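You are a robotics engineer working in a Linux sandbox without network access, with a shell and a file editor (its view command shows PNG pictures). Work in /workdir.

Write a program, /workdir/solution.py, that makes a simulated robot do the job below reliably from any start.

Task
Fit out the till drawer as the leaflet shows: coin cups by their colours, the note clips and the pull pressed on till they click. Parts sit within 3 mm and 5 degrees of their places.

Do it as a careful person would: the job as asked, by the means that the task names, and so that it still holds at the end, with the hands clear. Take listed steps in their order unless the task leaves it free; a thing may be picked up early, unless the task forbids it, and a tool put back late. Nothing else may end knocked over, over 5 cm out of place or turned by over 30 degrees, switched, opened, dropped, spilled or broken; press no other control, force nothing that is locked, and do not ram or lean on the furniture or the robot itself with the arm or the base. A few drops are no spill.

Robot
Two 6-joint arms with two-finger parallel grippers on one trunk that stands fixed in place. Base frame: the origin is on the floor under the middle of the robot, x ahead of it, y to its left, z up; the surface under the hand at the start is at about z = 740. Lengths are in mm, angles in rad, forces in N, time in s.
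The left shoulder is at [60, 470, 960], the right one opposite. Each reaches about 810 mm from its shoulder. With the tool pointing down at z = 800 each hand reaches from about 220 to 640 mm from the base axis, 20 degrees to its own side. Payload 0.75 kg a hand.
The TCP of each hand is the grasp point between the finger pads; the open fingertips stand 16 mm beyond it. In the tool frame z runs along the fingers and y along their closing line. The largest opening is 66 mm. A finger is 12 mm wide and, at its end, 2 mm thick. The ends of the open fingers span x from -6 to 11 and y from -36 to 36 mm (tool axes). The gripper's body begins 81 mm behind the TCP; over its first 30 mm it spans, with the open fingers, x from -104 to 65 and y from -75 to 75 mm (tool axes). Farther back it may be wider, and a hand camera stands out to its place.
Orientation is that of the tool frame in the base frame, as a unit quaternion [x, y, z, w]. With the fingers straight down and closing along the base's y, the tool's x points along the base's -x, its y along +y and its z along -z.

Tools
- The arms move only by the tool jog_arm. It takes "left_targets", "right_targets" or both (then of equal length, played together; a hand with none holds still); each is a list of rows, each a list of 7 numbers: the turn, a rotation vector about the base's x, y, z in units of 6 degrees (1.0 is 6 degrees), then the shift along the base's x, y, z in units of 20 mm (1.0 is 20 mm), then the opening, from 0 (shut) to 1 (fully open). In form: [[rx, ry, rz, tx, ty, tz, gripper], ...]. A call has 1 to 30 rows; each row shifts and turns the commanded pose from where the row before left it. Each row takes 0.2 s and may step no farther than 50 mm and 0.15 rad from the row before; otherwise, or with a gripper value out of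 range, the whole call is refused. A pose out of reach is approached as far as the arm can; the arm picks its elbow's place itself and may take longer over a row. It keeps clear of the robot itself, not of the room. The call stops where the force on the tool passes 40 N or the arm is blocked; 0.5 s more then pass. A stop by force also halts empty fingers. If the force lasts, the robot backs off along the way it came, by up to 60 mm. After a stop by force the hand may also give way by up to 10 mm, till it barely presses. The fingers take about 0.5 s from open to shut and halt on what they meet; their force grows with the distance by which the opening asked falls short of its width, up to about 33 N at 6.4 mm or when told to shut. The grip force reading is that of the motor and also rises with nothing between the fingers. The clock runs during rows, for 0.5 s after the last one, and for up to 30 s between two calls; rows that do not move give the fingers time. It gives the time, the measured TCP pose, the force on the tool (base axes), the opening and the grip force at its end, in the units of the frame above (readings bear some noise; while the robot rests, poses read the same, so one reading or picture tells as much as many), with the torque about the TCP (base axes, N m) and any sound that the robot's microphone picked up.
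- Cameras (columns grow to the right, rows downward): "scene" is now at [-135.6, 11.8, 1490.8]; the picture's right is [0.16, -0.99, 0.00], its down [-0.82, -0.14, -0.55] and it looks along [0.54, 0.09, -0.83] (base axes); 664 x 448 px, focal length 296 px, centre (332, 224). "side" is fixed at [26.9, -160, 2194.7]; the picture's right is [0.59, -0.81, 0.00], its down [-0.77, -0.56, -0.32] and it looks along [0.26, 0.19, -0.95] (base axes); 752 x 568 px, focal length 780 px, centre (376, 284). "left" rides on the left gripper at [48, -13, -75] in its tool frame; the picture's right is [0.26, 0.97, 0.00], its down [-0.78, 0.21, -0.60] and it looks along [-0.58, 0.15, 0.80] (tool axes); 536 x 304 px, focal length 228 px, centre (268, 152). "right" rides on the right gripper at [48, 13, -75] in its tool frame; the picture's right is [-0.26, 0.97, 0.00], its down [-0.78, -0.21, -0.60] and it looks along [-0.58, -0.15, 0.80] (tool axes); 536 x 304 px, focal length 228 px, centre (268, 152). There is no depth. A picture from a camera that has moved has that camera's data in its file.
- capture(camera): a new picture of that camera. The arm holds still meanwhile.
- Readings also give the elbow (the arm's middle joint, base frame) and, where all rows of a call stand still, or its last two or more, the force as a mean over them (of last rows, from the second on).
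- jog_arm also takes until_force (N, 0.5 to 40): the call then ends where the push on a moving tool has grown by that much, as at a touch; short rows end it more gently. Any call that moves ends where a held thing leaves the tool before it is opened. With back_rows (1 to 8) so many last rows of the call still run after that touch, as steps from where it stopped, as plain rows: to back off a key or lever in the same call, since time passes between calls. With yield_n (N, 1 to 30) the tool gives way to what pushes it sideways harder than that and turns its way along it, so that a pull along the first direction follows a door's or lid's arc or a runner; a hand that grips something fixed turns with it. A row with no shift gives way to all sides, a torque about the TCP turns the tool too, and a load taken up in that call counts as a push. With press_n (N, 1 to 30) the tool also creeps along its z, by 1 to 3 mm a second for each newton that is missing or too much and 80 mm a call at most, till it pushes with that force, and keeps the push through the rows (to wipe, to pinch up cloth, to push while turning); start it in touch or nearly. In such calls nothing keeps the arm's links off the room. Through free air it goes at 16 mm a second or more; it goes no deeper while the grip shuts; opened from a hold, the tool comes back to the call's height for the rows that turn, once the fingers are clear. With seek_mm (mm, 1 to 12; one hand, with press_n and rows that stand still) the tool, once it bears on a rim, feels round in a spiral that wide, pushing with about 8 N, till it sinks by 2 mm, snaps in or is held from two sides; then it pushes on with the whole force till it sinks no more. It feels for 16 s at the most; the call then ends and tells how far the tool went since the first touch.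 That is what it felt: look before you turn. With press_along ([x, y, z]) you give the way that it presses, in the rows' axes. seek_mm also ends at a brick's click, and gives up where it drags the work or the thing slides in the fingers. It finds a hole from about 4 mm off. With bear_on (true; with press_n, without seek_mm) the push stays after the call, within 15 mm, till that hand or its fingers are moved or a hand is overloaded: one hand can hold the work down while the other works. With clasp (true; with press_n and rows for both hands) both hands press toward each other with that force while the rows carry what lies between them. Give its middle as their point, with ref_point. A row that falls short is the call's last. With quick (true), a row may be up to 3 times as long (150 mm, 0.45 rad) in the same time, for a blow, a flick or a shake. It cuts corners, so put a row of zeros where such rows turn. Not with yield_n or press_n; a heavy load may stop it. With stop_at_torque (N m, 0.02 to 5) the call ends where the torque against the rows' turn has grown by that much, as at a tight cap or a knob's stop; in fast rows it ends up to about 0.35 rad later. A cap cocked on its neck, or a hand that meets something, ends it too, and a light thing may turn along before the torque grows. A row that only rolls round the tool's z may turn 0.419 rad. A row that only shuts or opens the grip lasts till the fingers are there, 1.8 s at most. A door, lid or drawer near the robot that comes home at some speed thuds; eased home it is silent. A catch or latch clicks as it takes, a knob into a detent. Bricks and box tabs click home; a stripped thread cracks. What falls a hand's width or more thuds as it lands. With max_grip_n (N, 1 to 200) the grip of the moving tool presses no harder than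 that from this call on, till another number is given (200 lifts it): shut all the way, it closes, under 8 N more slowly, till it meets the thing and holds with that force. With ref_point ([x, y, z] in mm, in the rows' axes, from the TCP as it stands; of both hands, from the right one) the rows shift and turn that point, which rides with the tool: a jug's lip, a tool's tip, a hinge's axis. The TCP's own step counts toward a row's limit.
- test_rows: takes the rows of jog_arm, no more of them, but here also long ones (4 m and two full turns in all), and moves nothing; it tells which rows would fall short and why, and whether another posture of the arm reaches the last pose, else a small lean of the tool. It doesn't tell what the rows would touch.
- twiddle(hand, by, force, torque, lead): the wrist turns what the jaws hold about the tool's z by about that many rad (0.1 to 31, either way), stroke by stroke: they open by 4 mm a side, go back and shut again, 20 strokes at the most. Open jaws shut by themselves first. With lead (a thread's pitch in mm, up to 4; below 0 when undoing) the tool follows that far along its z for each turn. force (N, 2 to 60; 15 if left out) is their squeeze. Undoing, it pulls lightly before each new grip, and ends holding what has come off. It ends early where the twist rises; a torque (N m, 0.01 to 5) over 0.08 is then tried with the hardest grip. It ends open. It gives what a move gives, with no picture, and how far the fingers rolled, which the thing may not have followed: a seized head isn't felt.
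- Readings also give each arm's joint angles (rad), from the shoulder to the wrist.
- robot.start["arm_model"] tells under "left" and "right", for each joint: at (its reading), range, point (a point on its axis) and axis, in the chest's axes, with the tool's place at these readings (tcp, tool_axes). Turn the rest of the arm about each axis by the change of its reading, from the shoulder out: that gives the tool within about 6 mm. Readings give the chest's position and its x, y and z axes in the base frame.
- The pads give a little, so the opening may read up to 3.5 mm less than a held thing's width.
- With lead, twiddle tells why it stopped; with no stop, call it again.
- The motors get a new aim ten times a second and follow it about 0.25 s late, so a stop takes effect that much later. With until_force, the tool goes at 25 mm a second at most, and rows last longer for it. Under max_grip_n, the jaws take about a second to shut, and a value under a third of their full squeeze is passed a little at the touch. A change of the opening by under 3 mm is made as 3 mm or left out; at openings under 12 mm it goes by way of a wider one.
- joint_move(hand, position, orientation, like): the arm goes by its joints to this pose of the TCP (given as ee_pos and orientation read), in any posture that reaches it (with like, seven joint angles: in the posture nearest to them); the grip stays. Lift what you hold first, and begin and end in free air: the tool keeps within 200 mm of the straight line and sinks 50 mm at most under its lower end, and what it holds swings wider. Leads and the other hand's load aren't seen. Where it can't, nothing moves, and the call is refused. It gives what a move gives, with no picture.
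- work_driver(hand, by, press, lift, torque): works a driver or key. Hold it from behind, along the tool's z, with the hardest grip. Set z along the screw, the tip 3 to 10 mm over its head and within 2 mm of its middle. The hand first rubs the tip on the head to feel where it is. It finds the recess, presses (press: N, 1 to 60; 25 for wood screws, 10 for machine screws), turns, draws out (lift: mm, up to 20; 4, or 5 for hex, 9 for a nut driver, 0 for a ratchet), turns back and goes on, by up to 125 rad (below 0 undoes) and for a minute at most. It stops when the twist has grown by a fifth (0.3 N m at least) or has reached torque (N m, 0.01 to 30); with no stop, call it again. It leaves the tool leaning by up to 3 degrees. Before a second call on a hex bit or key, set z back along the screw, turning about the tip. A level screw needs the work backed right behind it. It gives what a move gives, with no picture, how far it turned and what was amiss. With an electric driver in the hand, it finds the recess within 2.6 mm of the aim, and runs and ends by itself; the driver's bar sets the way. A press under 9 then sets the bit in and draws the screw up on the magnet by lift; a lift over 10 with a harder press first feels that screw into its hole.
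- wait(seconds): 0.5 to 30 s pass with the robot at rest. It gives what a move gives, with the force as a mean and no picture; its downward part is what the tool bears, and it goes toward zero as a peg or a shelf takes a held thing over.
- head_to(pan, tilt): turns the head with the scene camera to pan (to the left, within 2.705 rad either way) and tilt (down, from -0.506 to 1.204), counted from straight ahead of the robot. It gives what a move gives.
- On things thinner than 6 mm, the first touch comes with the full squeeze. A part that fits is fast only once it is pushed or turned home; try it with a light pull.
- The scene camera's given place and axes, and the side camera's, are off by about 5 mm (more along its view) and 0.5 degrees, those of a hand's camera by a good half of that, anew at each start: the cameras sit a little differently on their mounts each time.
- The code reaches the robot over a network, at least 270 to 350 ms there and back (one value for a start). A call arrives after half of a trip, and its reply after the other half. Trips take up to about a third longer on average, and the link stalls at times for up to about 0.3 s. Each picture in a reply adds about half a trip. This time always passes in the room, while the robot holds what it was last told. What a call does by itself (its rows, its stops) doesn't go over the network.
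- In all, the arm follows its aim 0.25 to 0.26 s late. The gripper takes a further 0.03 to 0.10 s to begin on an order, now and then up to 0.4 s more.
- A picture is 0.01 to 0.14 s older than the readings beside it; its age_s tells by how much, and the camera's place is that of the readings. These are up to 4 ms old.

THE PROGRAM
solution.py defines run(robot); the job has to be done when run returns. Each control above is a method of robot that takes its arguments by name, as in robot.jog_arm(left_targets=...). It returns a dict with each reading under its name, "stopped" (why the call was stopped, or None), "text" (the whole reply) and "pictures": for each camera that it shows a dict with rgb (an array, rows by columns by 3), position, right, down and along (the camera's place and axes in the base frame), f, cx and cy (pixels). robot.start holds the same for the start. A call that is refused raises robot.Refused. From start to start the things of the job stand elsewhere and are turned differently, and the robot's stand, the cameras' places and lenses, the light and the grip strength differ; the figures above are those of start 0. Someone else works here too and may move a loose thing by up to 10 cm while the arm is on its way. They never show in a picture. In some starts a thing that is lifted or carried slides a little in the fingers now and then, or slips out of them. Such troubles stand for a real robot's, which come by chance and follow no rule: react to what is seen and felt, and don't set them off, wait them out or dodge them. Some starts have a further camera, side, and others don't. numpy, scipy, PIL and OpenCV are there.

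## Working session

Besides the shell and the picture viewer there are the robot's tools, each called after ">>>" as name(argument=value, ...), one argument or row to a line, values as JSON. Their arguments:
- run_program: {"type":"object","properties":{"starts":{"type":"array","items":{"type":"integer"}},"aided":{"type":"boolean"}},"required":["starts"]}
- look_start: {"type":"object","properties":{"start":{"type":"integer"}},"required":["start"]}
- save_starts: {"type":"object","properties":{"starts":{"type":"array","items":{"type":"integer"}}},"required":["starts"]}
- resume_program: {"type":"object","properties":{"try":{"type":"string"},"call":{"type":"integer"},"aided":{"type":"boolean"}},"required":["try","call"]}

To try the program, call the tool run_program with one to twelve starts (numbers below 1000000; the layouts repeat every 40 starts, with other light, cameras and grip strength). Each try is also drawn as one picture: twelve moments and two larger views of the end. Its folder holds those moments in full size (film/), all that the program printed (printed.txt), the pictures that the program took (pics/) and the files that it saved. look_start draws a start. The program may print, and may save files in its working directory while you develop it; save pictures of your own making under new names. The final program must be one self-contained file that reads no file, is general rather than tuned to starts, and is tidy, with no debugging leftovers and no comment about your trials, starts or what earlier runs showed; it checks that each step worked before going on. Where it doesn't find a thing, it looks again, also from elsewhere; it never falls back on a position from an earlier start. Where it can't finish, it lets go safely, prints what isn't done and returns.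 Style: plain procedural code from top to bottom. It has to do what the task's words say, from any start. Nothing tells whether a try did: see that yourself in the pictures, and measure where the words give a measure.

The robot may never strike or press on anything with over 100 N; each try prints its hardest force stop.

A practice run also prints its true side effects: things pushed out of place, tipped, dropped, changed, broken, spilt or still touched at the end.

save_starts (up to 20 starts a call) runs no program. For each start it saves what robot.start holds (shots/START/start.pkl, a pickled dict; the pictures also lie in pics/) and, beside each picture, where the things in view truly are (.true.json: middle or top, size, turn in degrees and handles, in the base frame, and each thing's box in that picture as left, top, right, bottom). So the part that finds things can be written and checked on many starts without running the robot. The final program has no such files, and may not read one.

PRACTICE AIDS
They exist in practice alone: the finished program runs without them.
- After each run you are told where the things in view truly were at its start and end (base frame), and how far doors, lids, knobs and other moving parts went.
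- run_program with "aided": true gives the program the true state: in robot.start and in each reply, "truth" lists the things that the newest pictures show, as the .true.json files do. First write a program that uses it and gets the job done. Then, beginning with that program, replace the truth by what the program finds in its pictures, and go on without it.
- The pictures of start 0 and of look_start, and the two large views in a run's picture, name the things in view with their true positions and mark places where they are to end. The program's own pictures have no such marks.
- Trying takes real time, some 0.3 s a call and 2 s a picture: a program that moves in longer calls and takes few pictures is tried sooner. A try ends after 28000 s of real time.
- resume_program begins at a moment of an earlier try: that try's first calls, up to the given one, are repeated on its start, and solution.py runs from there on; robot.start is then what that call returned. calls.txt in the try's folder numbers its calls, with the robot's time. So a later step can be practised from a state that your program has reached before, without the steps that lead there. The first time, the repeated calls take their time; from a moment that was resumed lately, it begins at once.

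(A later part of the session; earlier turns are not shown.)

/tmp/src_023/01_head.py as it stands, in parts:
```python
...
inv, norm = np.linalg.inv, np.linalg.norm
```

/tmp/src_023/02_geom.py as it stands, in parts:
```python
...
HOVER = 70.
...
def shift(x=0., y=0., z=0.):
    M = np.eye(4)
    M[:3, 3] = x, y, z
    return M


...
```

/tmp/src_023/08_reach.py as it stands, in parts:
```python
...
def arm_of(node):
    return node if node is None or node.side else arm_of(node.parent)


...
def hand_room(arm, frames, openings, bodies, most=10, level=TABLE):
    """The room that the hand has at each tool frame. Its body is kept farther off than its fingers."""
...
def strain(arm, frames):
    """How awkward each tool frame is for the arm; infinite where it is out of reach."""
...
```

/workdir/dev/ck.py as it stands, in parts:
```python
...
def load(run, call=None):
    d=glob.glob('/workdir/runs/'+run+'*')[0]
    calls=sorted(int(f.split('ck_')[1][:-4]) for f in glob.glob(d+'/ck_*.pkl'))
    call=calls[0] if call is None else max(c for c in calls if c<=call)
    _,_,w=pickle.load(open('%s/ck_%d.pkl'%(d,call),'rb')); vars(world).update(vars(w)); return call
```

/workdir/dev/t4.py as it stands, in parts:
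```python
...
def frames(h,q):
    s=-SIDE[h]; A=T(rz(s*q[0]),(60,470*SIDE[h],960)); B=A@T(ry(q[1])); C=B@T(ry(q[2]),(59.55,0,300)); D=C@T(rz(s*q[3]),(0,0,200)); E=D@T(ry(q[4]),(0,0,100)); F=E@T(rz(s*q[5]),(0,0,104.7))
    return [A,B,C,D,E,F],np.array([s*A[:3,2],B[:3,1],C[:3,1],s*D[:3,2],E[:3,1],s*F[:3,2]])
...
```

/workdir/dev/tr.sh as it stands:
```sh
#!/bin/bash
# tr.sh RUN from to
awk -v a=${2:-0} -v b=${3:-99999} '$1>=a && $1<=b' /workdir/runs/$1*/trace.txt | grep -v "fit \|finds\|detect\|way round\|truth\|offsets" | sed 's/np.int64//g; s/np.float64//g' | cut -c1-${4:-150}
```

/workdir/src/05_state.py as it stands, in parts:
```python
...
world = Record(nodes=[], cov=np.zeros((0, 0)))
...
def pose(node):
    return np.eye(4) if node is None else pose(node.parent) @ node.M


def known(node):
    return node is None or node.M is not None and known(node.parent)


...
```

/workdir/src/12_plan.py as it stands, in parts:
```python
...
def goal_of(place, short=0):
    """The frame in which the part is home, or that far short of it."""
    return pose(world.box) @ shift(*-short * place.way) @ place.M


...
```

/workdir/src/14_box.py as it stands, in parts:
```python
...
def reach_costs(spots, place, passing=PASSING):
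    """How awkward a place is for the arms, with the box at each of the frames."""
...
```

View /workdir/v/m.png

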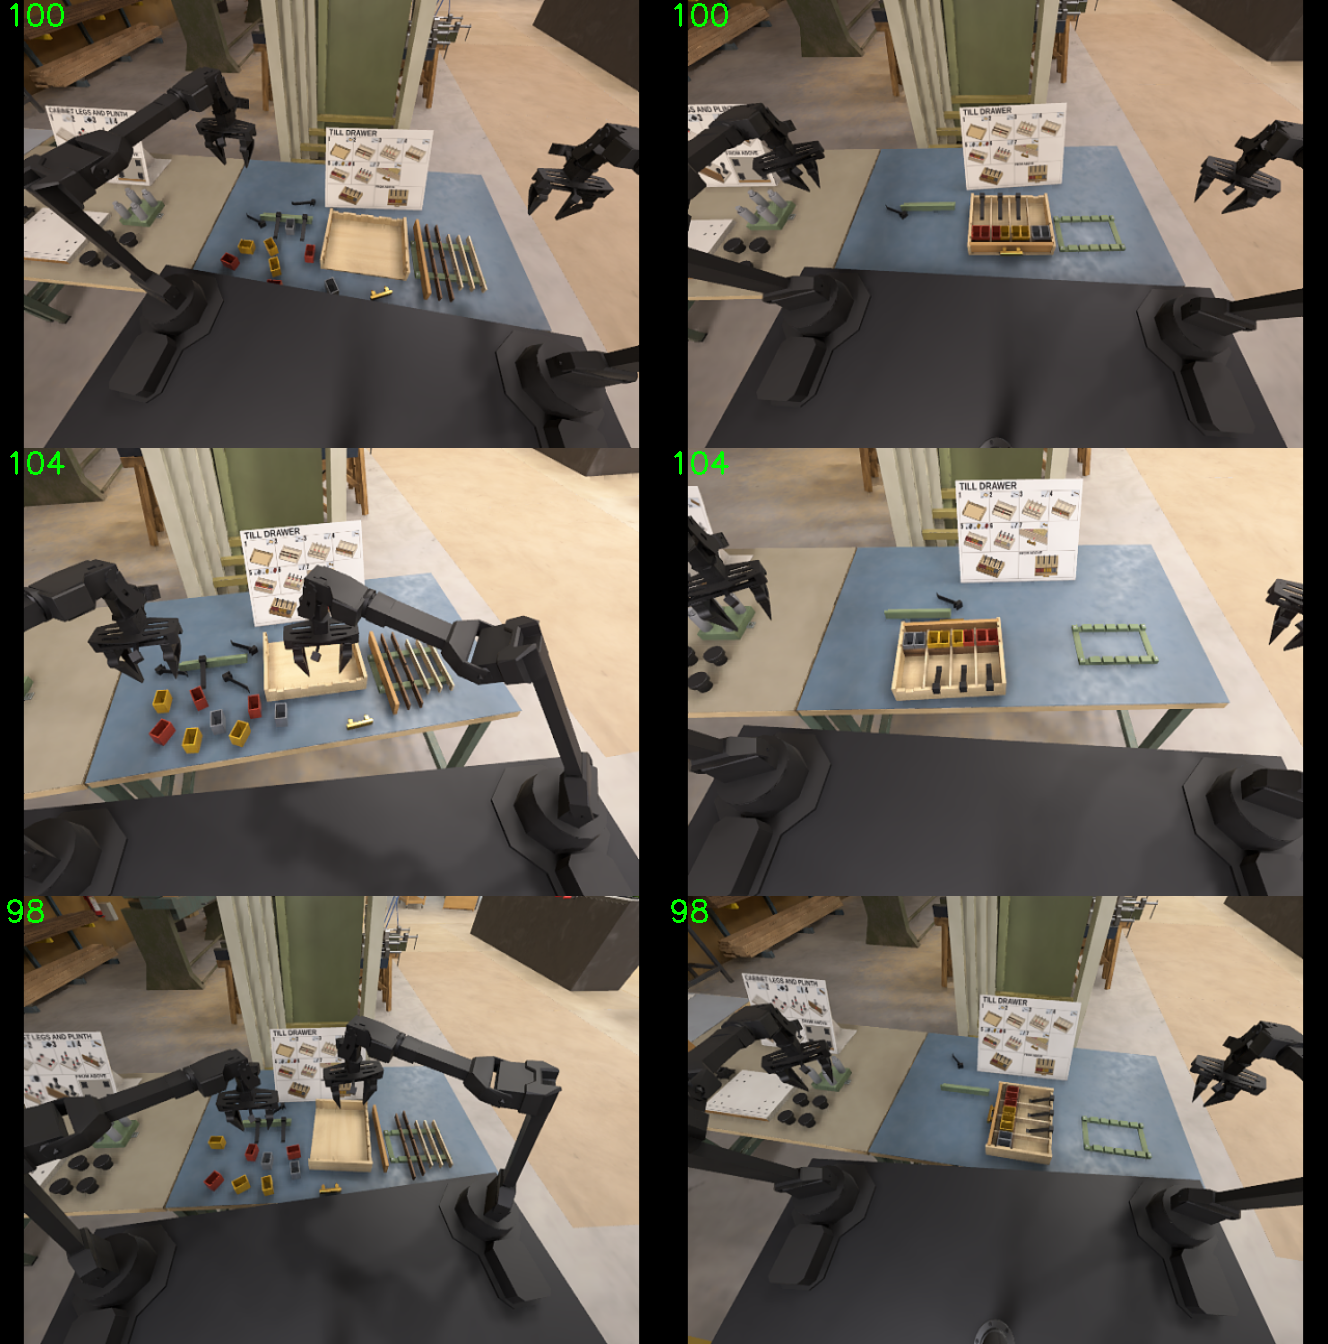

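```bash
cd /workdir/dev && python3 ov.py 040_start100 2 0.6 34 71 806 815 828 60
```

```text
(no output)
```

View /workdir/v/m.png

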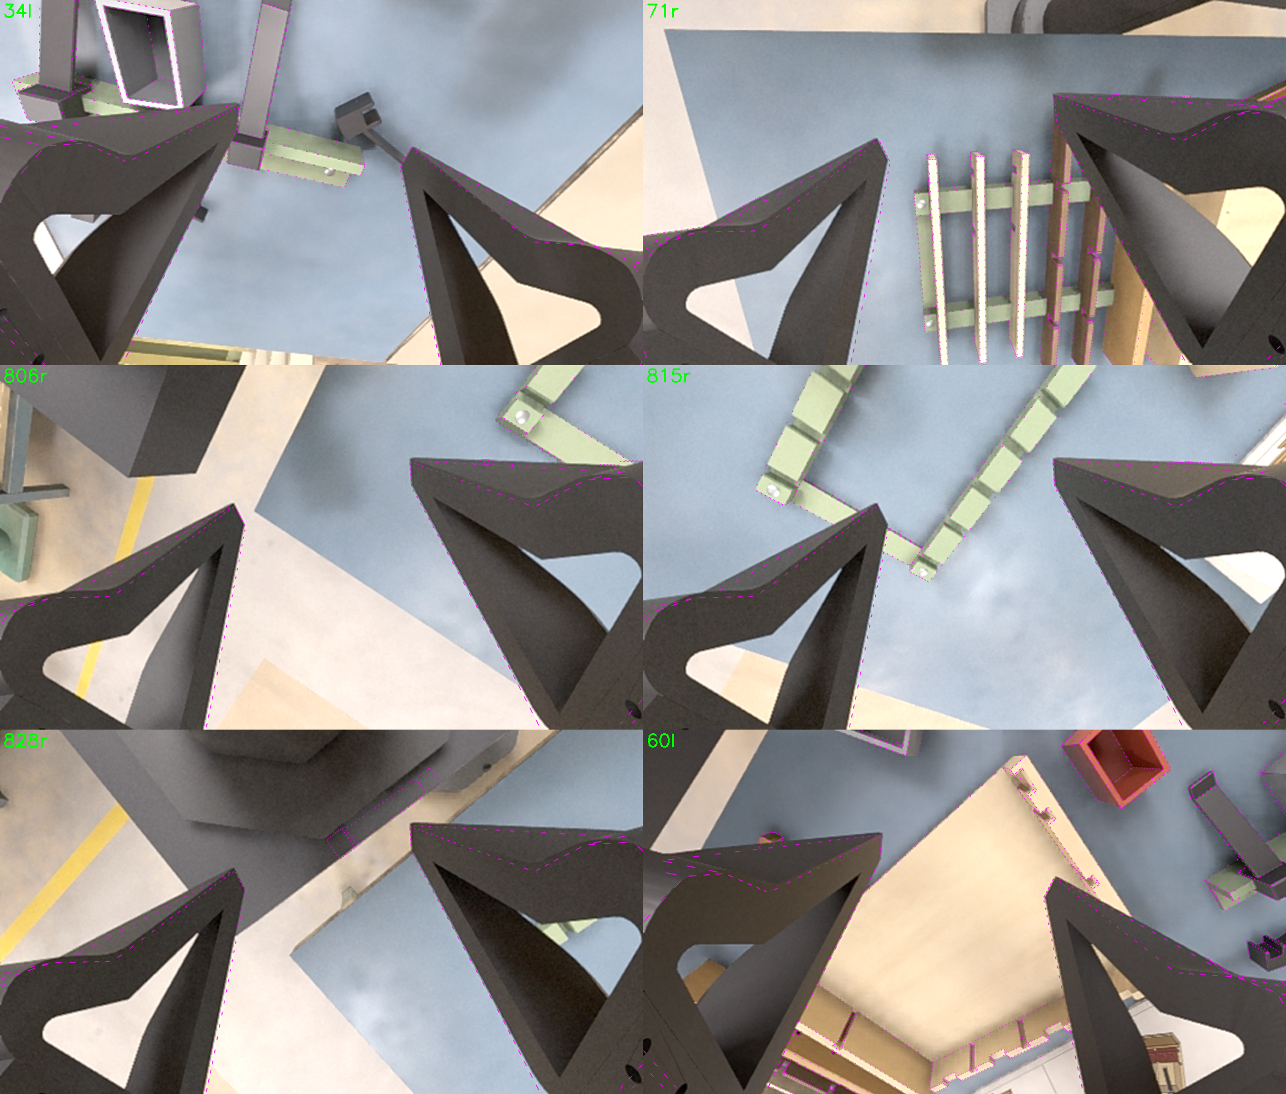

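```bash
cd /workdir/dev && awk '$1>=934 && $1<=962' ../runs/040_start104/trace.txt | cut -c1-130; awk '$1>=917 && $1<=928' ../runs/040_start98/trace.txt | cut -c1-130; ls ../runs/040_start104/v | sort -n | awk '$1+0>=934 && $1+0<=965' | tr '\n' ' '; ls ../runs/040_start98/v | sort -n | awk '$1+0>=917 && $1+0<=930' | tr '\n' ' '
```

```text
934 2005     fit l box  n196 s0.65 w0.55 u2 d0.8 
934 2005     fit l note clip  n119 s0.65 w0.62 u3 d0.7 
934 2005 RESULT note clip True True [-0.7  -0.59 -0.42] [ 0.41 -0.13  0.64]
934 2005     truth after till drawer box [-1.1 -4.7 -0.1] 90.0 0
934 2005     truth after long divider [-1.1 -4.   0.4] 90.0 0
934 2005     truth after long divider [-1.2 -4.4  1.1] 90.0 0
934 2005     truth after short divider [-1.7 -3.9  0.3] 180.0 0
934 2005     truth after short divider [-1.5 -5.  -0. ] 180.0 0
934 2005     truth after short divider [-1.  -5.3  0. ] 180.0 0
934 2005     truth after oak front [-1.4 -4.8 -0.4] 90.0 90
934 2005     truth after coin cup [-2.1 -3.5  0.7] -90.0 0
934 2005     truth after coin cup [-1.9 -4.1  0.3] -90.0 0
934 2005     truth after coin cup [-2.4 -4.7  0.3] 90.0 0
934 2005     truth after coin cup [-0.9 -4.3  0. ] -90.0 0
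934 2005     truth after coin cup [-0.7 -3.9  0.2] -90.0 0
934 2005     truth after coin cup [-1.4 -3.9  0.7] 90.0 0
934 2005     truth after coin cup [-0.5 -5.5  0.3] -90.0 0
934 2005     truth after coin cup [-1.3 -4.5 -0.5] -90.0 0
934 2005 STEP 17 note clip cpu 75 real 2155
934 2005 pick cost 11.8 ['note clip', 'left'] [np.int64(81), 13]
938 2014     fit l note clip  n169 s0.69 w0.66 u1 d1.0 
940 2016     fit l note clip  n165 s0.66 w0.64 u1 d0.4 
943 2022 TROUBLE the fingers met something on the way to the note clip
944 2024 pick cost 11.71 ['note clip', 'left'] [np.int64(81), 13]
946 2025     fit l note clip  n144 s0.74 w0.69 u1 d3.7 
948 2027     fit l note clip  n164 s0.61 w0.55 u1 d0.4 
948 2027     fit l note clip again n164 s0.62 w0.55 u1 d0.6 
952 2036 TROUBLE the fingers met something on the way to the note clip
953 2038 MARK NUDGE
960 2055     fit s box  n178 s0.73 w0.64 u1 d0.3 
960 2055   finds scene {}
962 2060     fit l rail  n115 s0.72 w0.69 u0 d0.6 
962 2060   finds left {}
962 2060   finds left {'note clip': [0.58, 0.5, 0.45, 0.38]}
962 2060     fit l note clip  n54 s0.79 w0.44 u0 d0.8 
962 2060   detect note clip 0.58 [698. 574. 748.] True
962 2060 pick cost 0.55 ['note clip', 'left'] [np.int64(53), 13]
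917 1950     fit r box  n244 s0.60 w0.55 u1 d0.5 
917 1950     fit r box again n244 s0.59 w0.54 u1 d0.5 
917 1950     fit r note clip  n110 s0.79 w0.78 u2 d0.6 
917 1950 RESULT note clip True True [ 0.13 -0.65 -0.59] [ 0.35 -0.15  0.59]
917 1950     truth after till drawer box [ 1.4  0.5 -0. ] 174.0 0
917 1950     truth after long divider [0.2 0.4 0.4] 174.0 0
917 1950     truth after long divider [0.9 0.4 0.3] -6.0 0
917 1950     truth after short divider [ 1.2  0.5 -0.5] -96.0 0
917 1950     truth after short divider [1.3 0.6 0.3] -96.0 0
917 1950     truth after short divider [ 0.9 -0.5 -2.2] -96.0 0
917 1950     truth after oak front [ 1.1 -0.3 -0. ] 174.0 90
917 1950     truth after coin cup [ 0.7  0.3 -0.3] -6.0 0
917 1950     truth after coin cup [0.2 0.1 0.6] -6.0 0
917 1950     truth after coin cup [ 1.3  0.2 -0.2] 174.0 0
917 1950     truth after coin cup [0.1 0.6 0.2] 174.0 0
917 1950     truth after coin cup [0.2 1.2 0.3] -6.0 0
917 1950     truth after coin cup [0.8 0.9 0.6] 174.0 0
917 1950     truth after coin cup [ 1.9  0.1 -0.2] 174.0 0
917 1950     truth after coin cup [ 1.4 -0.9  0.4] -6.0 0
917 1950 STEP 17 note clip cpu 66 real 2076
917 1950 pick cost inf ['note clip', 'left'] [np.int64(0), 13]
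917 1950 TROUBLE no way to take a note clip and get it to its place
917 1950 MARK NUDGE
926 1974     fit s box  n159 s0.71 w0.65 u0 d0.1 
926 1974   finds scene {}
928 1979     fit l box  n103 s0.70 w0.60 u0 d0.2 
928 1979     fit l rail  n128 s0.69 w0.55 u0 d0.3 
928 1979   finds left {}
928 1979   finds left {'note clip': [0.52, 0.51, 0.51, 0.44]}
928 1979     fit l note clip  n18 s0.78 w0.75 u0 d1.3 
928 1979   detect note clip 0.52 [ 682. -745.  750.] True
928 1979 pick cost 12.15 ['note clip', 'right'] [np.int64(254), 13]
934.png 938.png 940.png 946.png 948.png 960.png 962.png 964.png 917.png 926.png 928.png 
```

```bash
cd /workdir/dev && python3 ov.py 040_start104 2 0.6 940 948 962 960 && cp ../v/m.png ../v/m2.png && python3 ov.py 040_start98 2 0.6 928
```

```text
(no output)
```

View /workdir/v/m2.png

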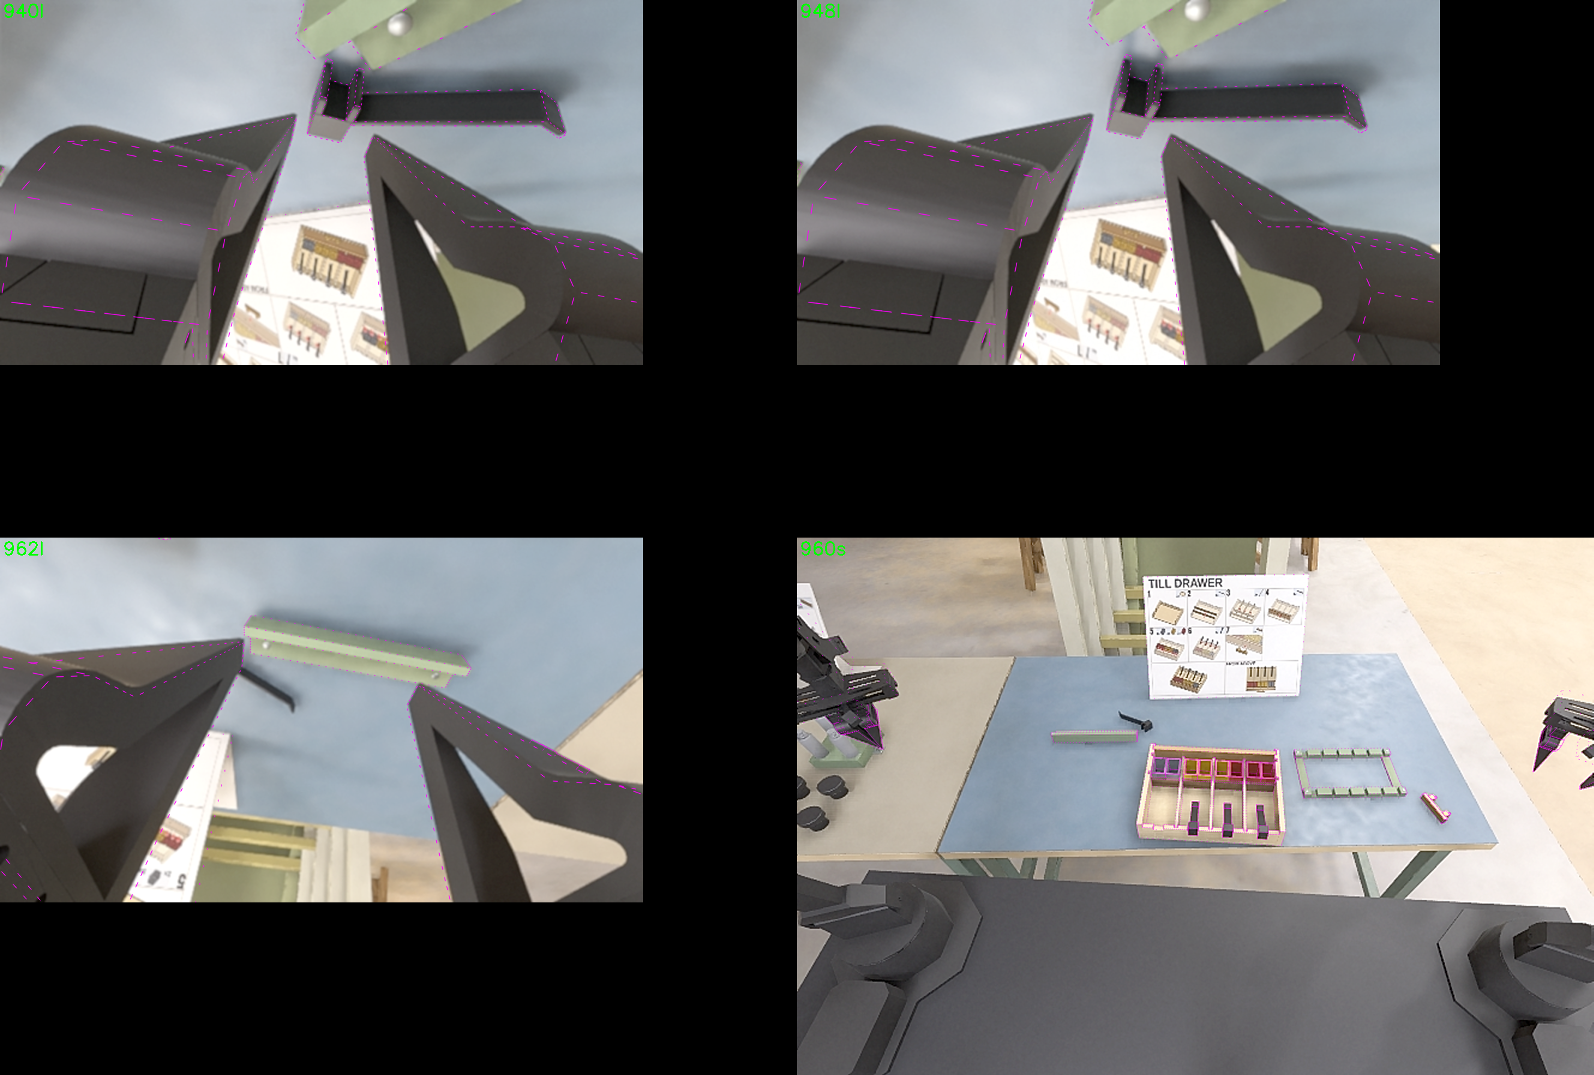

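View /workdir/v/m.png

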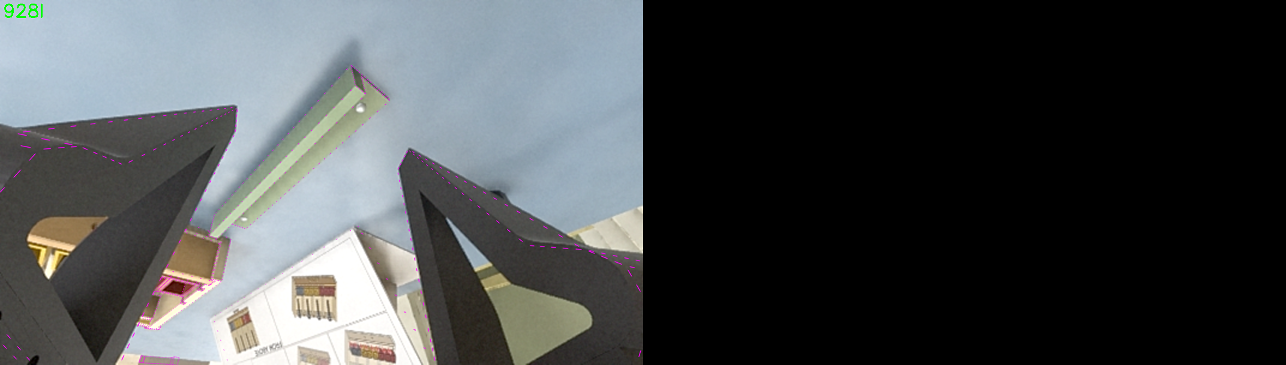

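```bash
cd /workdir/dev && awk '$1>=726 && $1<=745' ../runs/040_start97/trace.txt | grep -v truth | cut -c1-130; cat ../src/14_box.py
```

```text
726 1410     fit l box  n181 s0.57 w0.49 u11 d2.6 
726 1410     fit l box again n182 s0.60 w0.52 u5 d3.0 
726 1410     fit l box again n182 s0.72 w0.66 u1 d5.4 
726 1410     fit l note clip  n64 s0.75 w0.74 u3 d1.4 
726 1410 RESULT note clip True True [ 0.03  0.11 -0.55] [ 0.61  0.25 -0.05]
726 1410 STEP 16 note clip cpu 52 real 1558
726 1410 pick cost 4.51 ['note clip', 'left'] [np.int64(46), 13]
729 1414     fit l box  n184 s0.63 w0.54 u2 d1.8 
731 1418     fit l note clip  n128 s0.76 w0.73 u1 d0.7 
731 1418 pick cost 4.43 ['note clip', 'left'] [np.int64(46), 13]
733 1422     fit l box  n196 s0.68 w0.62 u0 d0.4 
735 1426     fit l note clip  n134 s0.71 w0.70 u0 d0.3 
735 1426 pick cost 4.4 ['note clip', 'left'] [np.int64(46), 13]
737 1430     fit l box  n191 s0.64 w0.55 u1 d0.8 
739 1433     fit l note clip  n133 s0.70 w0.61 u1 d0.1 
739 1433 pick cost 4.38 ['note clip', 'left'] [np.int64(46), 13]
741 1436     fit l box  n202 s0.68 w0.61 u0 d0.4 
743 1440     fit l note clip  n111 s0.82 w0.81 u1 d0.4 
743 1440 pick cost 4.38 ['note clip', 'left'] [np.int64(46), 13]
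745 1444     fit l box  n205 s0.72 w0.67 u0 d0.2 
# ---------------------------------------------------------------- sliding the box within reach

def check_box():
    """Where the last picture has missed the box, the head's camera decides whether it is gone."""
    box, first = world.box, world.box.quality
    if box.seen is False and not look(world.scene, box) and max(first, box.quality) < .35:
        lose(box)
        raise Trouble('the box is not where it was')


def see_box(camera, *things):
    """Like look, for a picture that must show the box."""
    loosen(world.box, spread_of((.3, .3, 0), (0, 0, .06)))
    seen = look(camera, *things)
    check_box()
    return seen


def roomy(frames, openings, place):
    """Some of the tool frames, counted from the box, that have room when the parts before the place are in."""
    bodies = [(world.box.shape, np.eye(4))] + [(earlier.kind.shape, earlier.M) for earlier in world.places[:place.number]]
    down = frames[:, Z, Z] < -.45
    frames = frames[down][hand_room(world.arms[0], frames[down], np.resize(openings, len(frames))[down], bodies, 3, 0) > .5]
    return frames[rng.permutation(len(frames))[:60]]


def reach_costs(spots, place, passing=PASSING):
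    """How awkward a place is for the arms, with the box at each of the frames."""
    def least(arm, frames):
        frames = spots[:, None] @ frames
        return np.maximum(strain(arm, frames), strain(arm, shift(z=HOVER) @ frames) - 1).min(1, initial=40)

    kind, firm = place.kind, place.kind.grasps.costs < 2
    grasps = roomy(np.vstack([shift(*-1.5 * place.way) @ place.M @ turn @ kind.grasps.frames[firm] for turn in kind.alike]),
                   kind.grasps.widths[firm] + 4, place)
    sides = [np.sign(pose(part)[Y, 3]) for part in loose_parts() if part.kind is kind and abs(pose(part)[Y, 3]) > 170]
    costs = np.array([least(arm, grasps) + passing * np.mean(np.array(sides or [0]) == -arm.side) for arm in world.arms])
    if place.way[Y]:
        holds = roomy(back_wall_grasps()[0], 26, place)
        costs += [least(other(arm), holds) for arm in world.arms]
    return costs.min(0)


def box_paths(goals):
    return np.array([between(pose(world.box), goal, 6) for goal in goals])


def best_spot(places):
    """The frame to which the box is best slid for the places, with the parts that are in the way; or None."""
    start, count = pose(world.box), 3000
    goals = start @ spin(Z, rng.uniform(-.4, .4, count))
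    goals[:, :2, 3] += rng.normal(size=(count, 2)) * rng.uniform(20, 170, (count, 1))
    rim = np.vstack([np.linspace(a, b, 14) for a, b in zip(RIM, np.roll(RIM, 1, 0))])
    goals = goals[(over_table(apply(goals, RIM)) > 15).all(1) & (norm(goals[:, :2, 3] - [400, 0], axis=1) < 200)][:500]
    goals = np.concatenate([[start], goals])
    swept = apply(box_paths(goals), rim).reshape(len(goals), -1, 3)
    costs = norm(goals[:, :3, 3] - start[:3, 3], axis=1) / 100 + 6 * (np.arange(len(goals)) > 0)
    blocked = []
    for thing in [fixture for fixture in world.fixtures if known(fixture)] + loose_parts():
        M = pose(thing)
        outline = ConvexHull(apply(M, thing.shape.corners.reshape(-1, 3))[:, :2]).equations
        room = (swept[..., :2] @ outline[:, :2].T + outline[:, 2]).max(2).min(1)
        blocks = (room < min(room[0] - 2, 14)) & ~in_box(M[:3, 3])
        costs += np.where(blocks, np.inf if thing.kind.grasps is None or thing.shape.radius > 100 else 7, 0)
        blocked.append((thing, blocks))
    able = np.flatnonzero(costs < np.inf)
    costs[able] += sum(reach_costs(goals[able], place) * (3 if place is places[0] else 1) for place in places)
    best = costs.argmin()
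    dev_note('box cost', costs[0], costs[best], goals[best][:2, 3], gap(start, goals[best])[5] / DEG, [t.name for t, b in blocked if b[best]])  # dev
    return (goals[best], [thing for thing, blocks in blocked if blocks[best]]) if best else None


def grip_box(arm, grasp, width):
    arm.opening = 66.
    travel(arm, shift(z=HOVER) @ pose(world.box) @ grasp)
    see_box(arm.camera)
    arm.opening = width + 14
    slide(arm, shift(z=25) @ pose(world.box) @ grasp, 15)
    slide(arm, pose(world.box) @ grasp, 7)
    set_fingers(arm, 0, max_grip_n=200)
    loosen(world.box, spread_of((2, 2, 0), (0, 0, .7)))
    dev_note('box grip', arm.name, width, arm.width)  # dev
    if not width - 5.5 < arm.width < width + 2.5:
        raise Trouble('the fingers did not close on the box as they should')


def release_box(arms):
    for arm in arms:
        arm.opening = arm.width + 16
    if arms:
        send(*map(standing, arms))
    for arm in arms:
        lift(arm)


def box_grips(goal):
    """Which hands take the box by which grasps, to slide it to a frame: both, if they can."""
    grasps, (left, right) = world.box.kind.grasps, world.arms
    frames = pose(world.box) @ grasps.frames
    around = bodies_on_table(world.box, *(place.part for place in world.places))
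    costs = [stance_cost(arm, frames, grasps.widths + 14, bodies_on_table()) + grasps.costs
             + stance_cost(arm, goal @ grasps.frames, grasps.widths + 16, around) for arm in world.arms]
    span = cdist(frames[:, :3, 3], frames[:, :3, 3])
    pairs = np.where(span > 170, costs[0][:, None] + costs[1] - span / 60, np.inf)
    for i, j in zip(*np.unravel_index(cheapest(pairs.ravel(), 40), pairs.shape)):
        imagine(left, frames[i])
        left.sweep = [(0, 0, HOVER)]
        room = arm_room(right, backward(right.side, np.array([frames[j], shift(z=HOVER) @ frames[j]])), 20, bodies_of(left))
        imagine(left)
        left.sweep = ()
        if room.min() > 15:
            return [(left, i), (right, j)]
    side, index = np.unravel_index(np.argmin(costs), np.shape(costs))
    if costs[side][index] == np.inf:
        raise Trouble('the box cannot be gripped')
    return [(world.arms[side], index)]


def slide_box(goal):
    grips = box_grips(goal)
    arms = [arm for arm, _ in grips]
    for arm in world.arms:
        park(arm)
    for arm, index in grips:
        grip_box(arm, world.box.kind.grasps.frames[index], world.box.kind.grasps.widths[index])
    start = pose(world.box)
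    path = between(start, goal, 4 + int(np.abs(apply(goal, RIM) - apply(start, RIM)).max() / 12))[1:]
    holds = [inv(start) @ wanted(arm) for arm in arms]
    try:
        send(*[(arm, rows_along(arm, backward(arm.side, path @ hold))) for arm, hold in zip(arms, holds)])
    finally:
        moved = np.mean([gap(start, arm.M @ inv(hold)) for arm, hold in zip(arms, holds)], 0)
        put(world.box, None, shift(*moved[:2]) @ start @ spin(Z, moved[5]), world.box.kind.leeway)
        release_box(arms)
    see_box(arms[-1].camera)
    dev_note('slid', gap(pose(world.box), goal) * [1, 1, 1, 57, 57, 57])  # dev


def move_aside(part, keep_off):
    """Sets a part down elsewhere."""
    onward = np.tile(part.kind.rest_costs[:part.kind.usual or None].min(0).clip(max=10), (2, 1))
    for _ in range(5):
        _, arm, index, extra = best_pick([part], onward)
        hold = arm, part.kind.grasps.frames[index], part.kind.grasps.widths[index]
        spots = (free_spot(part, rest, [hold], keep_off) for rest, cost in zip(part.kind.rests, part.kind.rest_costs[:, index]) if cost < np.inf)
        M = next((M for M in spots if M is not None), None)
        if M is None:
            onward[int(arm is world.arms[1])] = np.inf
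        elif take(part, arm, index, extra):
            lift(arm)
            return set_down(arm, M)
    raise Trouble('the %s cannot be moved aside' % part.name)


def bring_box(places):
    """Slides the box to where the arms reach the places well, if that is worth it."""
    empty_hands()
    for _ in range(3):
        find_lost()
        spot = best_spot(places)
        if spot is None:
            break
        goal, parts = spot
        for part in parts:
            move_aside(part, [(world.box_room, M) for M in box_paths([goal])[0]])
        slide_box(goal)
    return True
```

```bash
cd /workdir && cat src/08_reach.py src/09_move.py
```

```text
# ---------------------------------------------------------------- room and reach

def cheapest(costs, count):
    """The indices of up to so many finite costs, the lowest first."""
    return np.argsort(costs)[:min(count, (costs < np.inf).sum())]


def limbs(arm):
    frames = joint_frames(arm.side, backward(arm.side, arm.M))
    return [(world.upper_arm, frames[1]), (world.forearm, frames[2])]


def arm_of(node):
    return node if node is None or node.side else arm_of(node.parent)


def other(arm):
    return world.arms[arm is world.arms[0]]


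def bodies_on_table(*but):
    return [(node.shape, pose(node)) for node in world.nodes
            if node.shape is not None and known(node) and arm_of(node) is None and all(node is not b for b in but)]


def bodies_of(arm):
    """The arm with its fingers and what it holds; also shifted to where it is about to go."""
    bodies = limbs(arm) + [(node.shape, pose(node)) for node in world.nodes if node.shape is not None and arm_of(node) is arm]
    return bodies + [(shape, shift(*step) @ M) for step in arm.sweep for shape, M in bodies]


def within(points, low, high):
    return ((points > low) & (points < high)).all(-1)


def room_around(points, bodies, most, level=TABLE):
    """How much room each point has from the table's top and the bodies, up to a limit."""
    flat = points.reshape(-1, 3)
    heights = flat[:, Z].copy()
    room = np.minimum(heights - level, most)
    for shape, M in bodies:
        near = np.flatnonzero(heights < apply(M, shape.corners)[..., Z].max() + most)
        local = apply(inv(M), flat[near])
        close = within(local, shape.low - most, shape.high + most)
        near, local = near[close], local[close]
        for corners, planes in zip(shape.corners, shape.planes) if len(near) else ():
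            close = within(local, corners.min(0) - most, corners.max(0) + most)
            room[near[close]] = np.minimum(room[near[close]], distance(planes[None], local[close]))
    return room.reshape(points.shape[:-1])


def hand_room(arm, frames, openings, bodies, most=10, level=TABLE):
    """The room that the hand has at each tool frame. Its body is kept farther off than its fingers."""
    rooms = []
    for k in range(0, len(frames), 60):
        half = np.broadcast_to(openings, len(frames))[k:k + 60, None, None] / 2
        points = apply(frames[k:k + 60], arm.skin + half * arm.spreads)
        rooms.append((room_around(points, bodies, most + arm.margins.max(), level) - arm.margins).min(1))
    return np.concatenate(rooms) if rooms else np.zeros(0)


def strain(arm, frames):
    """How awkward each tool frame is for the arm; infinite where it is out of reach."""
    q = backward(arm.side, frames) - arm.offset
    reach = norm(frames[..., :3, 3] - WRIST_TO_TCP * frames[..., :3, Z] - shoulder(arm.side), axis=-1)
    spare = np.minimum(q - JOINT_LOW, JOINT_HIGH - q).min(-1)
    cost = (np.maximum(reach - 545, 0) / 25) ** 2 + (np.maximum(.25 - spare, 0) / .18) ** 2 + 4 * (1 + frames[..., Z, Z])
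    return np.where((spare > 0) & (reach < 591), cost + .05 * q[..., 5] ** 2, np.inf)


def stance_cost(arm, frames, openings, bodies):
    """The cost of coming down on each tool frame and standing there with the fingers that far apart."""
    cost = np.maximum(strain(arm, frames), strain(arm, shift(z=HOVER) @ frames) - 1)
    cost[frames[:, Z, Z] > -.45] = np.inf
    able = np.flatnonzero(cost < np.inf)
    room = hand_room(arm, frames[able], np.broadcast_to(openings, len(frames))[able], bodies, 5)
    cost[able] += np.where(room > .3, (np.maximum(4 - room, 0) / 2) ** 2, np.inf)
    return cost


def arm_room(arm, path, most=25, bodies=None):
    """The room that the whole arm and what it holds have at each row of joint angles."""
    frames = joint_frames(arm.side, path.T)
    bodies = bodies or bodies_on_table() + bodies_of(other(arm))
    room = hand_room(arm, frames[-1], max(arm.opening, arm.width), bodies, most)
    carried = [(frames[1], world.upper_arm.skin), (frames[2], world.forearm.skin)]
    if arm.held:
        carried.append((frames[-1] @ arm.held.M, arm.held.shape.skin))
    points = np.concatenate([apply(M, skin) for M, skin in carried], 1)
    return np.minimum(room, room_around(points, bodies, most).min(1))


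def imagine(arm, M=None):
    """Lets the arm stand at a tool frame for the sake of planning, or puts it back where it is."""
    arm.M = forward(arm.side, arm.q + arm.offset + arm.slack) if M is None else M
# ---------------------------------------------------------------- moving the arms

# For each joint: by how many rad friction holds it back, and how many N mm a rad of lag gives.
FRICTION, STIFFNESS = np.array([5, 10.5, 6, 2.5, 2.5, 3.5]) / 1000, np.array([90, 200, 200, 55, 108, 30]) * 1000


class Trouble(Exception):
    """Something did not go as it should."""


def complain(trouble):
    dev_note('TROUBLE', trouble)  # dev
    if str(trouble) != world.last_trouble:
        print('Trouble:', trouble)
    world.last_trouble = str(trouble)


def lose(thing):
    """Forgets where a thing is."""
    thing.last, arm = pose(thing), arm_of(thing)
    thing.parent, thing.M, world.unsought = None, None, True
    if arm:
        arm.held = None


def start_anew(arm):
    """Counts from where the arm stands, as the aim of its motors is no longer known."""
    arm.want, arm.aim, arm.synced = arm.q, arm.q + arm.sag + FRICTION * arm.way, False


def send(*moves, **options):
    """Plays rows; each move is (arm, rows)."""
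    count = max(len(rows) for _, rows in moves)
    try:
        reply = world.robot.jog_arm(**{arm.name + '_targets': rows + standing(arm, count - len(rows))[1] for arm, rows in moves}, **options)
    except world.robot.Refused as refusal:
        reply = dict(stopped=str(refusal))
    else:
        take_readings(reply)
    for arm, _ in moves:
        if reply['stopped'] or 'press_n' in options:
            start_anew(arm)
    for arm in world.arms:
        if arm.held and arm.width < arm.held.width - 1.5:
            lose(arm.held)
            raise Trouble('a part slipped out of the fingers')
    if reply['stopped'] and 'press_n' not in options:
        raise Trouble(reply['stopped'])


def rows_to(arm, aims):
    """The rows that give the joints these aims, one after the other."""
    frames, rows = forward(arm.side, np.transpose([arm.aim, *aims])), []
    for twist in map(gap, frames, frames[1:]):
        count = int(max(norm(twist[:3]) / 49, norm(twist[3:]) / .148)) + 1
        rows += count * [[*twist[3:] / count / (6 * DEG), *twist[:3] / count / 20, arm.opening / 66]]
    arm.aim, arm.parked = aims[-1], False
    return rows


def rows_along(arm, path):
    """The rows that lead the joints through a path. Their aims run ahead by what friction and weight take from them."""
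    aims = []
    for q in path - arm.offset - arm.slack:
        arm.way, arm.want = np.clip(arm.way + (q - arm.want) / .0005, -1, 1), q
        aims.append(q + arm.sag + FRICTION * arm.way)
    return rows_to(arm, aims)


def shove(arm, force):
    """The move that lets a tool, where it is held up, bear with a force for a moment."""
    step = force @ joint_twists(arm.side, arm.q, apply(forward(arm.side, arm.q), PAD))[:3] / STIFFNESS
    return arm, rows_to(arm, arm.aim + np.outer([.33, .67, 1, 1, 1, .67, .33, 0], step))


def jog(arm, path, learning=1., **options):
    """Goes through a path of the joints, and takes that share of the miss at its end for sag."""
    rows = rows_along(arm, path)
    for k in range(0, len(rows), 30):
        send((arm, rows[k:k + 30]), **options)
    dev_jog(arm, not learning)  # dev
    missed = learning * (arm.want - arm.q)
    arm.want, arm.sag = arm.want - missed, arm.sag + missed


def standing(arm, count=1):
    return arm, count * [[0] * 6 + [arm.opening / 66]]


def set_fingers(arm, opening, **options):
    arm.opening = min(opening, 66.)
    send(standing(arm), **options)


def press(arm, way, force, reach, **options):
    """Goes on along a direction, by that many mm or so, till the tool pushes with the force."""
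    ahead = forward(arm.side, backward(arm.side, shift(*20 * way) @ arm.M) - arm.offset - arm.slack)
    way = unit(gap(forward(arm.side, arm.q), ahead)[:3])
    send(standing(arm, min(30, 8 + int(reach / 3))), press_n=force, press_along=way.tolist(), **options)


def paced(side, path, pace):
    """Cuts a path into rows of about that many mm, with a gentle start and end."""
    frames = forward(side, path.T)
    done = np.cumsum([0] + [max(norm(twist[:3]), 300 * norm(twist[3:]), 1e-6) for twist in map(gap, frames, frames[1:])])
    steps = np.r_[.5, np.ones(int(done[-1] / pace)), .5]
    return np.transpose([np.interp(np.cumsum(steps) / steps.sum() * done[-1], done, q) for q in path.T])


def between(start, goal, count=12):
    twist, shares = gap(start, goal), np.linspace(0, 1, count)[:, None]
    frames = np.tile(start, (count, 1, 1))
    frames[:, :3, :3] = Rotation.from_rotvec(shares * twist[3:]).as_matrix() @ start[:3, :3]
    frames[:, :3, 3] += shares * twist[:3]
    return frames


def wanted(arm):
    """The tool frame that was last asked for; in free air, the one that was reached."""
    return forward(arm.side, arm.want + arm.offset + arm.slack)


def slide(arm, M, pace=12, **options):
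    """Leads the tool straight to a frame."""
    path = backward(arm.side, between(wanted(arm), M))
    if np.abs(np.diff(path, axis=0)).max() > .4:
        raise Trouble('the wrist would have to turn over')
    jog(arm, paced(arm.side, np.clip(path, JOINT_LOW - .1, JOINT_HIGH + .1), pace), **options)


def settle(arm, M, way, learning):
    """Draws back and comes to a tool frame along a direction, so that each joint has taken up its friction."""
    q = backward(arm.side, M)
    back = backward(arm.side, shift(*-14 * way) @ M) - q
    back = np.copysign(np.maximum(np.abs(back), [.012, .022, .018, .016, .016, .02]), back)
    jog(arm, q + np.outer([1, *np.linspace(1, 0, 8)], back), learning)


def lift(arm, height=HOVER, **options):
    slide(arm, shift(z=height) @ arm.M, 15, **options)


def route(arm, goal):
    """A path of the joints that keeps clear of everything."""
    start = backward(arm.side, arm.M)
    ends = arm_room(arm, np.array([start, goal]))
    for attempt in range(60):
        stops = [start, goal]
        if attempt:
            rise = shift(*rng.normal(size=2) * 2 * attempt, rng.uniform(15, 40 + 12 * min(attempt, 16)))
            first, last = (backward(arm.side, rise @ forward(arm.side, q)) for q in stops)
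            middle = (first + last) / 2 + rng.normal(size=6) * min(.015 * attempt, .5)
            stops[1:1] = np.clip([first, middle, last], np.maximum(JOINT_LOW, [-9, -9, .65, -9, -9, -9]), JOINT_HIGH)
        path = np.vstack([np.linspace(a, b, 10) for a, b in zip(stops, stops[1:])])
        probes = paced(arm.side, path, 25)
        ahead = 25 * np.arange(len(probes))
        needed = np.minimum(20, np.minimum(ends[0] + .1 * ahead, ends[1] + .1 * ahead[::-1]) - 2)
        if (arm_room(arm, probes) > needed).all():
            return path
    raise Trouble('no clear way for the %s arm' % arm.name)


def joint_move(arm, M):
    """After this, the aim that the motors follow is known."""
    aim, before = backward(arm.side, M), arm.q
    try:
        take_readings(world.robot.joint_move(hand=arm.name, position=M[:3, 3].tolist(), like=np.insert(aim, 2, 0).tolist(),
                                             orientation=Rotation.from_matrix(M[:3, :3]).as_quat().tolist()))
    except world.robot.Refused:
        return
    arm.aim, arm.want, arm.way, arm.synced = aim, arm.q, np.clip((arm.q - before) / .005, -1, 1), True
    arm.sag = arm.aim - arm.q - FRICTION * arm.way


def travel(arm, M):
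    if not arm.synced:
        joint_move(arm, shift(z=8) @ forward(arm.side, arm.q))
    jog(arm, paced(arm.side, route(arm, backward(arm.side, M)), 32 if arm.held else 42))


def parking(arm):
    return shift(330, 560 * arm.side, 1000) @ spin(Z, 30 * DEG * arm.side) @ spin(Y, np.pi)


def park(arm):
    if not arm.parked:
        travel(arm, parking(arm))
        arm.parked = True
```

```bash
cd /workdir/dev && cat ck.py && cat > t60.py <<'E'
from ck import *
load('040_start107',923)
p=world.places[17]
print('box',pose(world.box)[:3,3],np.degrees(np.arctan2(pose(world.box)[1,0],pose(world.box)[0,0])))
for f in world.fixtures: print(f.name, known(f) and pose(f)[:3,3])
print('goal',goal_of(p)[:3,3],'reach',reach_costs(pose(world.box)[None],p,0))
g=p.kind.grasps; firm=g.costs<2
for arm in world.arms:
    fr=goal_of(p)@g.frames[firm]
    st=np.maximum(strain(arm,fr),strain(arm,shift(z=HOVER)@fr)-1)
    ok=(st<np.inf)&(fr[:,2,2]<-.45)
    print(arm.name,ok.sum(),st.min())
    for n in world.nodes:
        if n.shape is not None and known(n) and arm_of(n) is None:
            r=hand_room(arm,fr[ok],g.widths[firm][ok]+4,[(n.shape,pose(n))],5)
            if len(r) and r.min()<.3: print('   ',n.name,pose(n)[:3,3].round(),(r<.3).sum(), (inv(pose(world.box))@pose(n))[:3,3].round(1))
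E
python3 t60.py; ./tr.sh 040_start107 846 923 | cut -c1-140
```

```text
from lib import *
def load(run, call=None):
    d=glob.glob('/workdir/runs/'+run+'*')[0]
    calls=sorted(int(f.split('ck_')[1][:-4]) for f in glob.glob(d+'/ck_*.pkl'))
    call=calls[0] if call is None else max(c for c in calls if c<=call)
    _,_,w=pickle.load(open('%s/ck_%d.pkl'%(d,call),'rb')); vars(world).update(vars(w)); return call
box [478.3   71.81 740.26] -85.40796793683064
leaflet [771.47  41.11 740.01]
rail [624.38 401.   739.51]
rack [ 565.8  -229.82  740.31]
goal [597.63 -26.89 776.31] reach [4.5]
left 0 inf
right 4 3.244907112893445
    box [478.  72. 740.] 3 [0. 0. 0.]
    long divider [454.  70. 761.] 1 [  0.1 -24.9  21.1]
    short divider [490.   0. 761.] 1 [72.2  6.  20.9]
    grey cup [435. -56. 769.] 2 [123.7 -53.5  28. ]
    grey cup [432. -23. 769.] 2 [ 91.1 -53.6  28. ]
846 1732 RESULT note clip None True [0.   0.   0.19] [0.   0.   0.19]
846 1732 STEP 16 note clip cpu 77 real 1865
846 1732 box cost 64.23 37.18 [478.28  71.36] -9.06 []
854 1750 box grip left 11 10.6
859 1760 box grip right 11 10.6
864 1768 slid [-0.56 -0.33 -0.    0.   -0.   -1.03]
864 1768 box cost 31.45 31.45 [478.84  71.69] 0.0 []
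864 1768 pick cost 23.31 ['note clip', 'left'] [(64), 13]
873 1787 closed left note clip 16.4 15.5
874 1789 direct [inf]
874 1789 change 21.44 25.58
883 1806 closed right note clip 16.2 14.9
886 1814 direct [inf]
886 1814 change 13.42 27.81
895 1830 closed left note clip 20.0 18.9
898 1837 direct [6.87]
898 1837 change 22.42 22.02
902 1846 doubt 0.74
904 1852 doubt 0.39
907 1855 aim [-0.7  -0.2  13.36] [-0.49 -0.08 13.62]
910 1871 pressed 2.34 [-10.0, 10.4, 4.3]
912 1871 height [-0.02  0.54  1.85] [0.17 0.74 2.23]
913 1875 pressed 2.25 [-10.3, 9.4, 12.3]
916 1875 height [ 0.13 -0.63 -0.93] [1.38 1.94 4.39]
917 1879   reply jog_arm None {'left hand out of reach, approached as far as the arm can': 'row 9 (row 9: joint 2 at its end (1 is at the sh
923 1888 RESULT note clip True True [ 0.26 -0.81 -0.04] [0.33 0.97 4.13]
923 1888 STEP 17 note clip cpu 80 real 2088
923 1888 pick cost inf [] []
923 1888 TROUBLE no way to take a note clip and get it to its place
923 1888 pick cost inf [] []
923 1888 TROUBLE no way to take a note clip and get it to its place
923 1888 pick cost inf [] []
923 1888 TROUBLE no way to take a note clip and get it to its place
923 1888 pick cost inf [] []
923 1888 TROUBLE no way to take a note clip and get it to its place
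923 1888 pick cost inf [] []
923 1888 TROUBLE no way to take a note clip and get it to its place
923 1888 pick cost inf [] []
923 1888 TROUBLE no way to take a note clip and get it to its place
923 1888 pick cost inf [] []
923 1888 TROUBLE no way to take a note clip and get it to its place
923 1888 pick cost inf [] []
923 1888 TROUBLE no way to take a note clip and get it to its place
923 1888 pick cost inf [] []
923 1888 TROUBLE no way to take a note clip and get it to its place
923 1888 pick cost inf [] []
923 1888 TROUBLE no way to take a note clip and get it to its place
923 1888 pick cost inf [] []
923 1888 TROUBLE no way to take a note clip and get it to its place
923 1888 pick cost inf [] []
923 1888 TROUBLE no way to take a note clip and get it to its place
923 1888 pick cost inf [] []
923 1888 TROUBLE no way to take a note clip and get it to its place
923 1888 pick cost inf [] []
923 1888 TROUBLE no way to take a note clip and get it to its place
923 1888 pick cost inf [] []
923 1888 TROUBLE no way to take a note clip and get it to its place
923 1888 pick cost inf [] []
923 1888 TROUBLE no way to take a note clip and get it to its place
923 1888 pick cost inf [] []
923 1888 TROUBLE no way to take a note clip and get it to its place
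923 1888 pick cost inf [] []
923 1888 TROUBLE no way to take a note clip and get it to its place
923 1888 pick cost inf [] []
923 1888 TROUBLE no way to take a note clip and get it to its place
923 1888 pick cost inf [] []
923 1888 TROUBLE no way to take a note clip and get it to its place
923 1888 pick cost inf [] []
923 1888 TROUBLE no way to take a note clip and get it to its place
923 1888 pick cost inf [] []
923 1888 TROUBLE no way to take a note clip and get it to its place
923 1888 pick cost inf [] []
923 1888 TROUBLE no way to take a note clip and get it to its place
923 1888 pick cost inf [] []
923 1888 TROUBLE no way to take a note clip and get it to its place
923 1888 pick cost inf [] []
923 1888 TROUBLE no way to take a note clip and get it to its place
923 1888 pick cost inf [] []
923 1888 TROUBLE no way to take a note clip and get it to its place
923 1888 pick cost inf [] []
923 1888 TROUBLE no way to take a note clip and get it to its place
923 1888 pick cost inf [] []
923 1888 TROUBLE no way to take a note clip and get it to its place
923 1888 pick cost inf [] []
923 1888 TROUBLE no way to take a note clip and get it to its place
923 1888 pick cost inf [] []
923 1888 TROUBLE no way to take a note clip and get it to its place
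923 1888 STEP 18 pull cpu 81 real 2089
923 1888 pick cost 14.45 ['pull', 'left'] [(109), 13]
```

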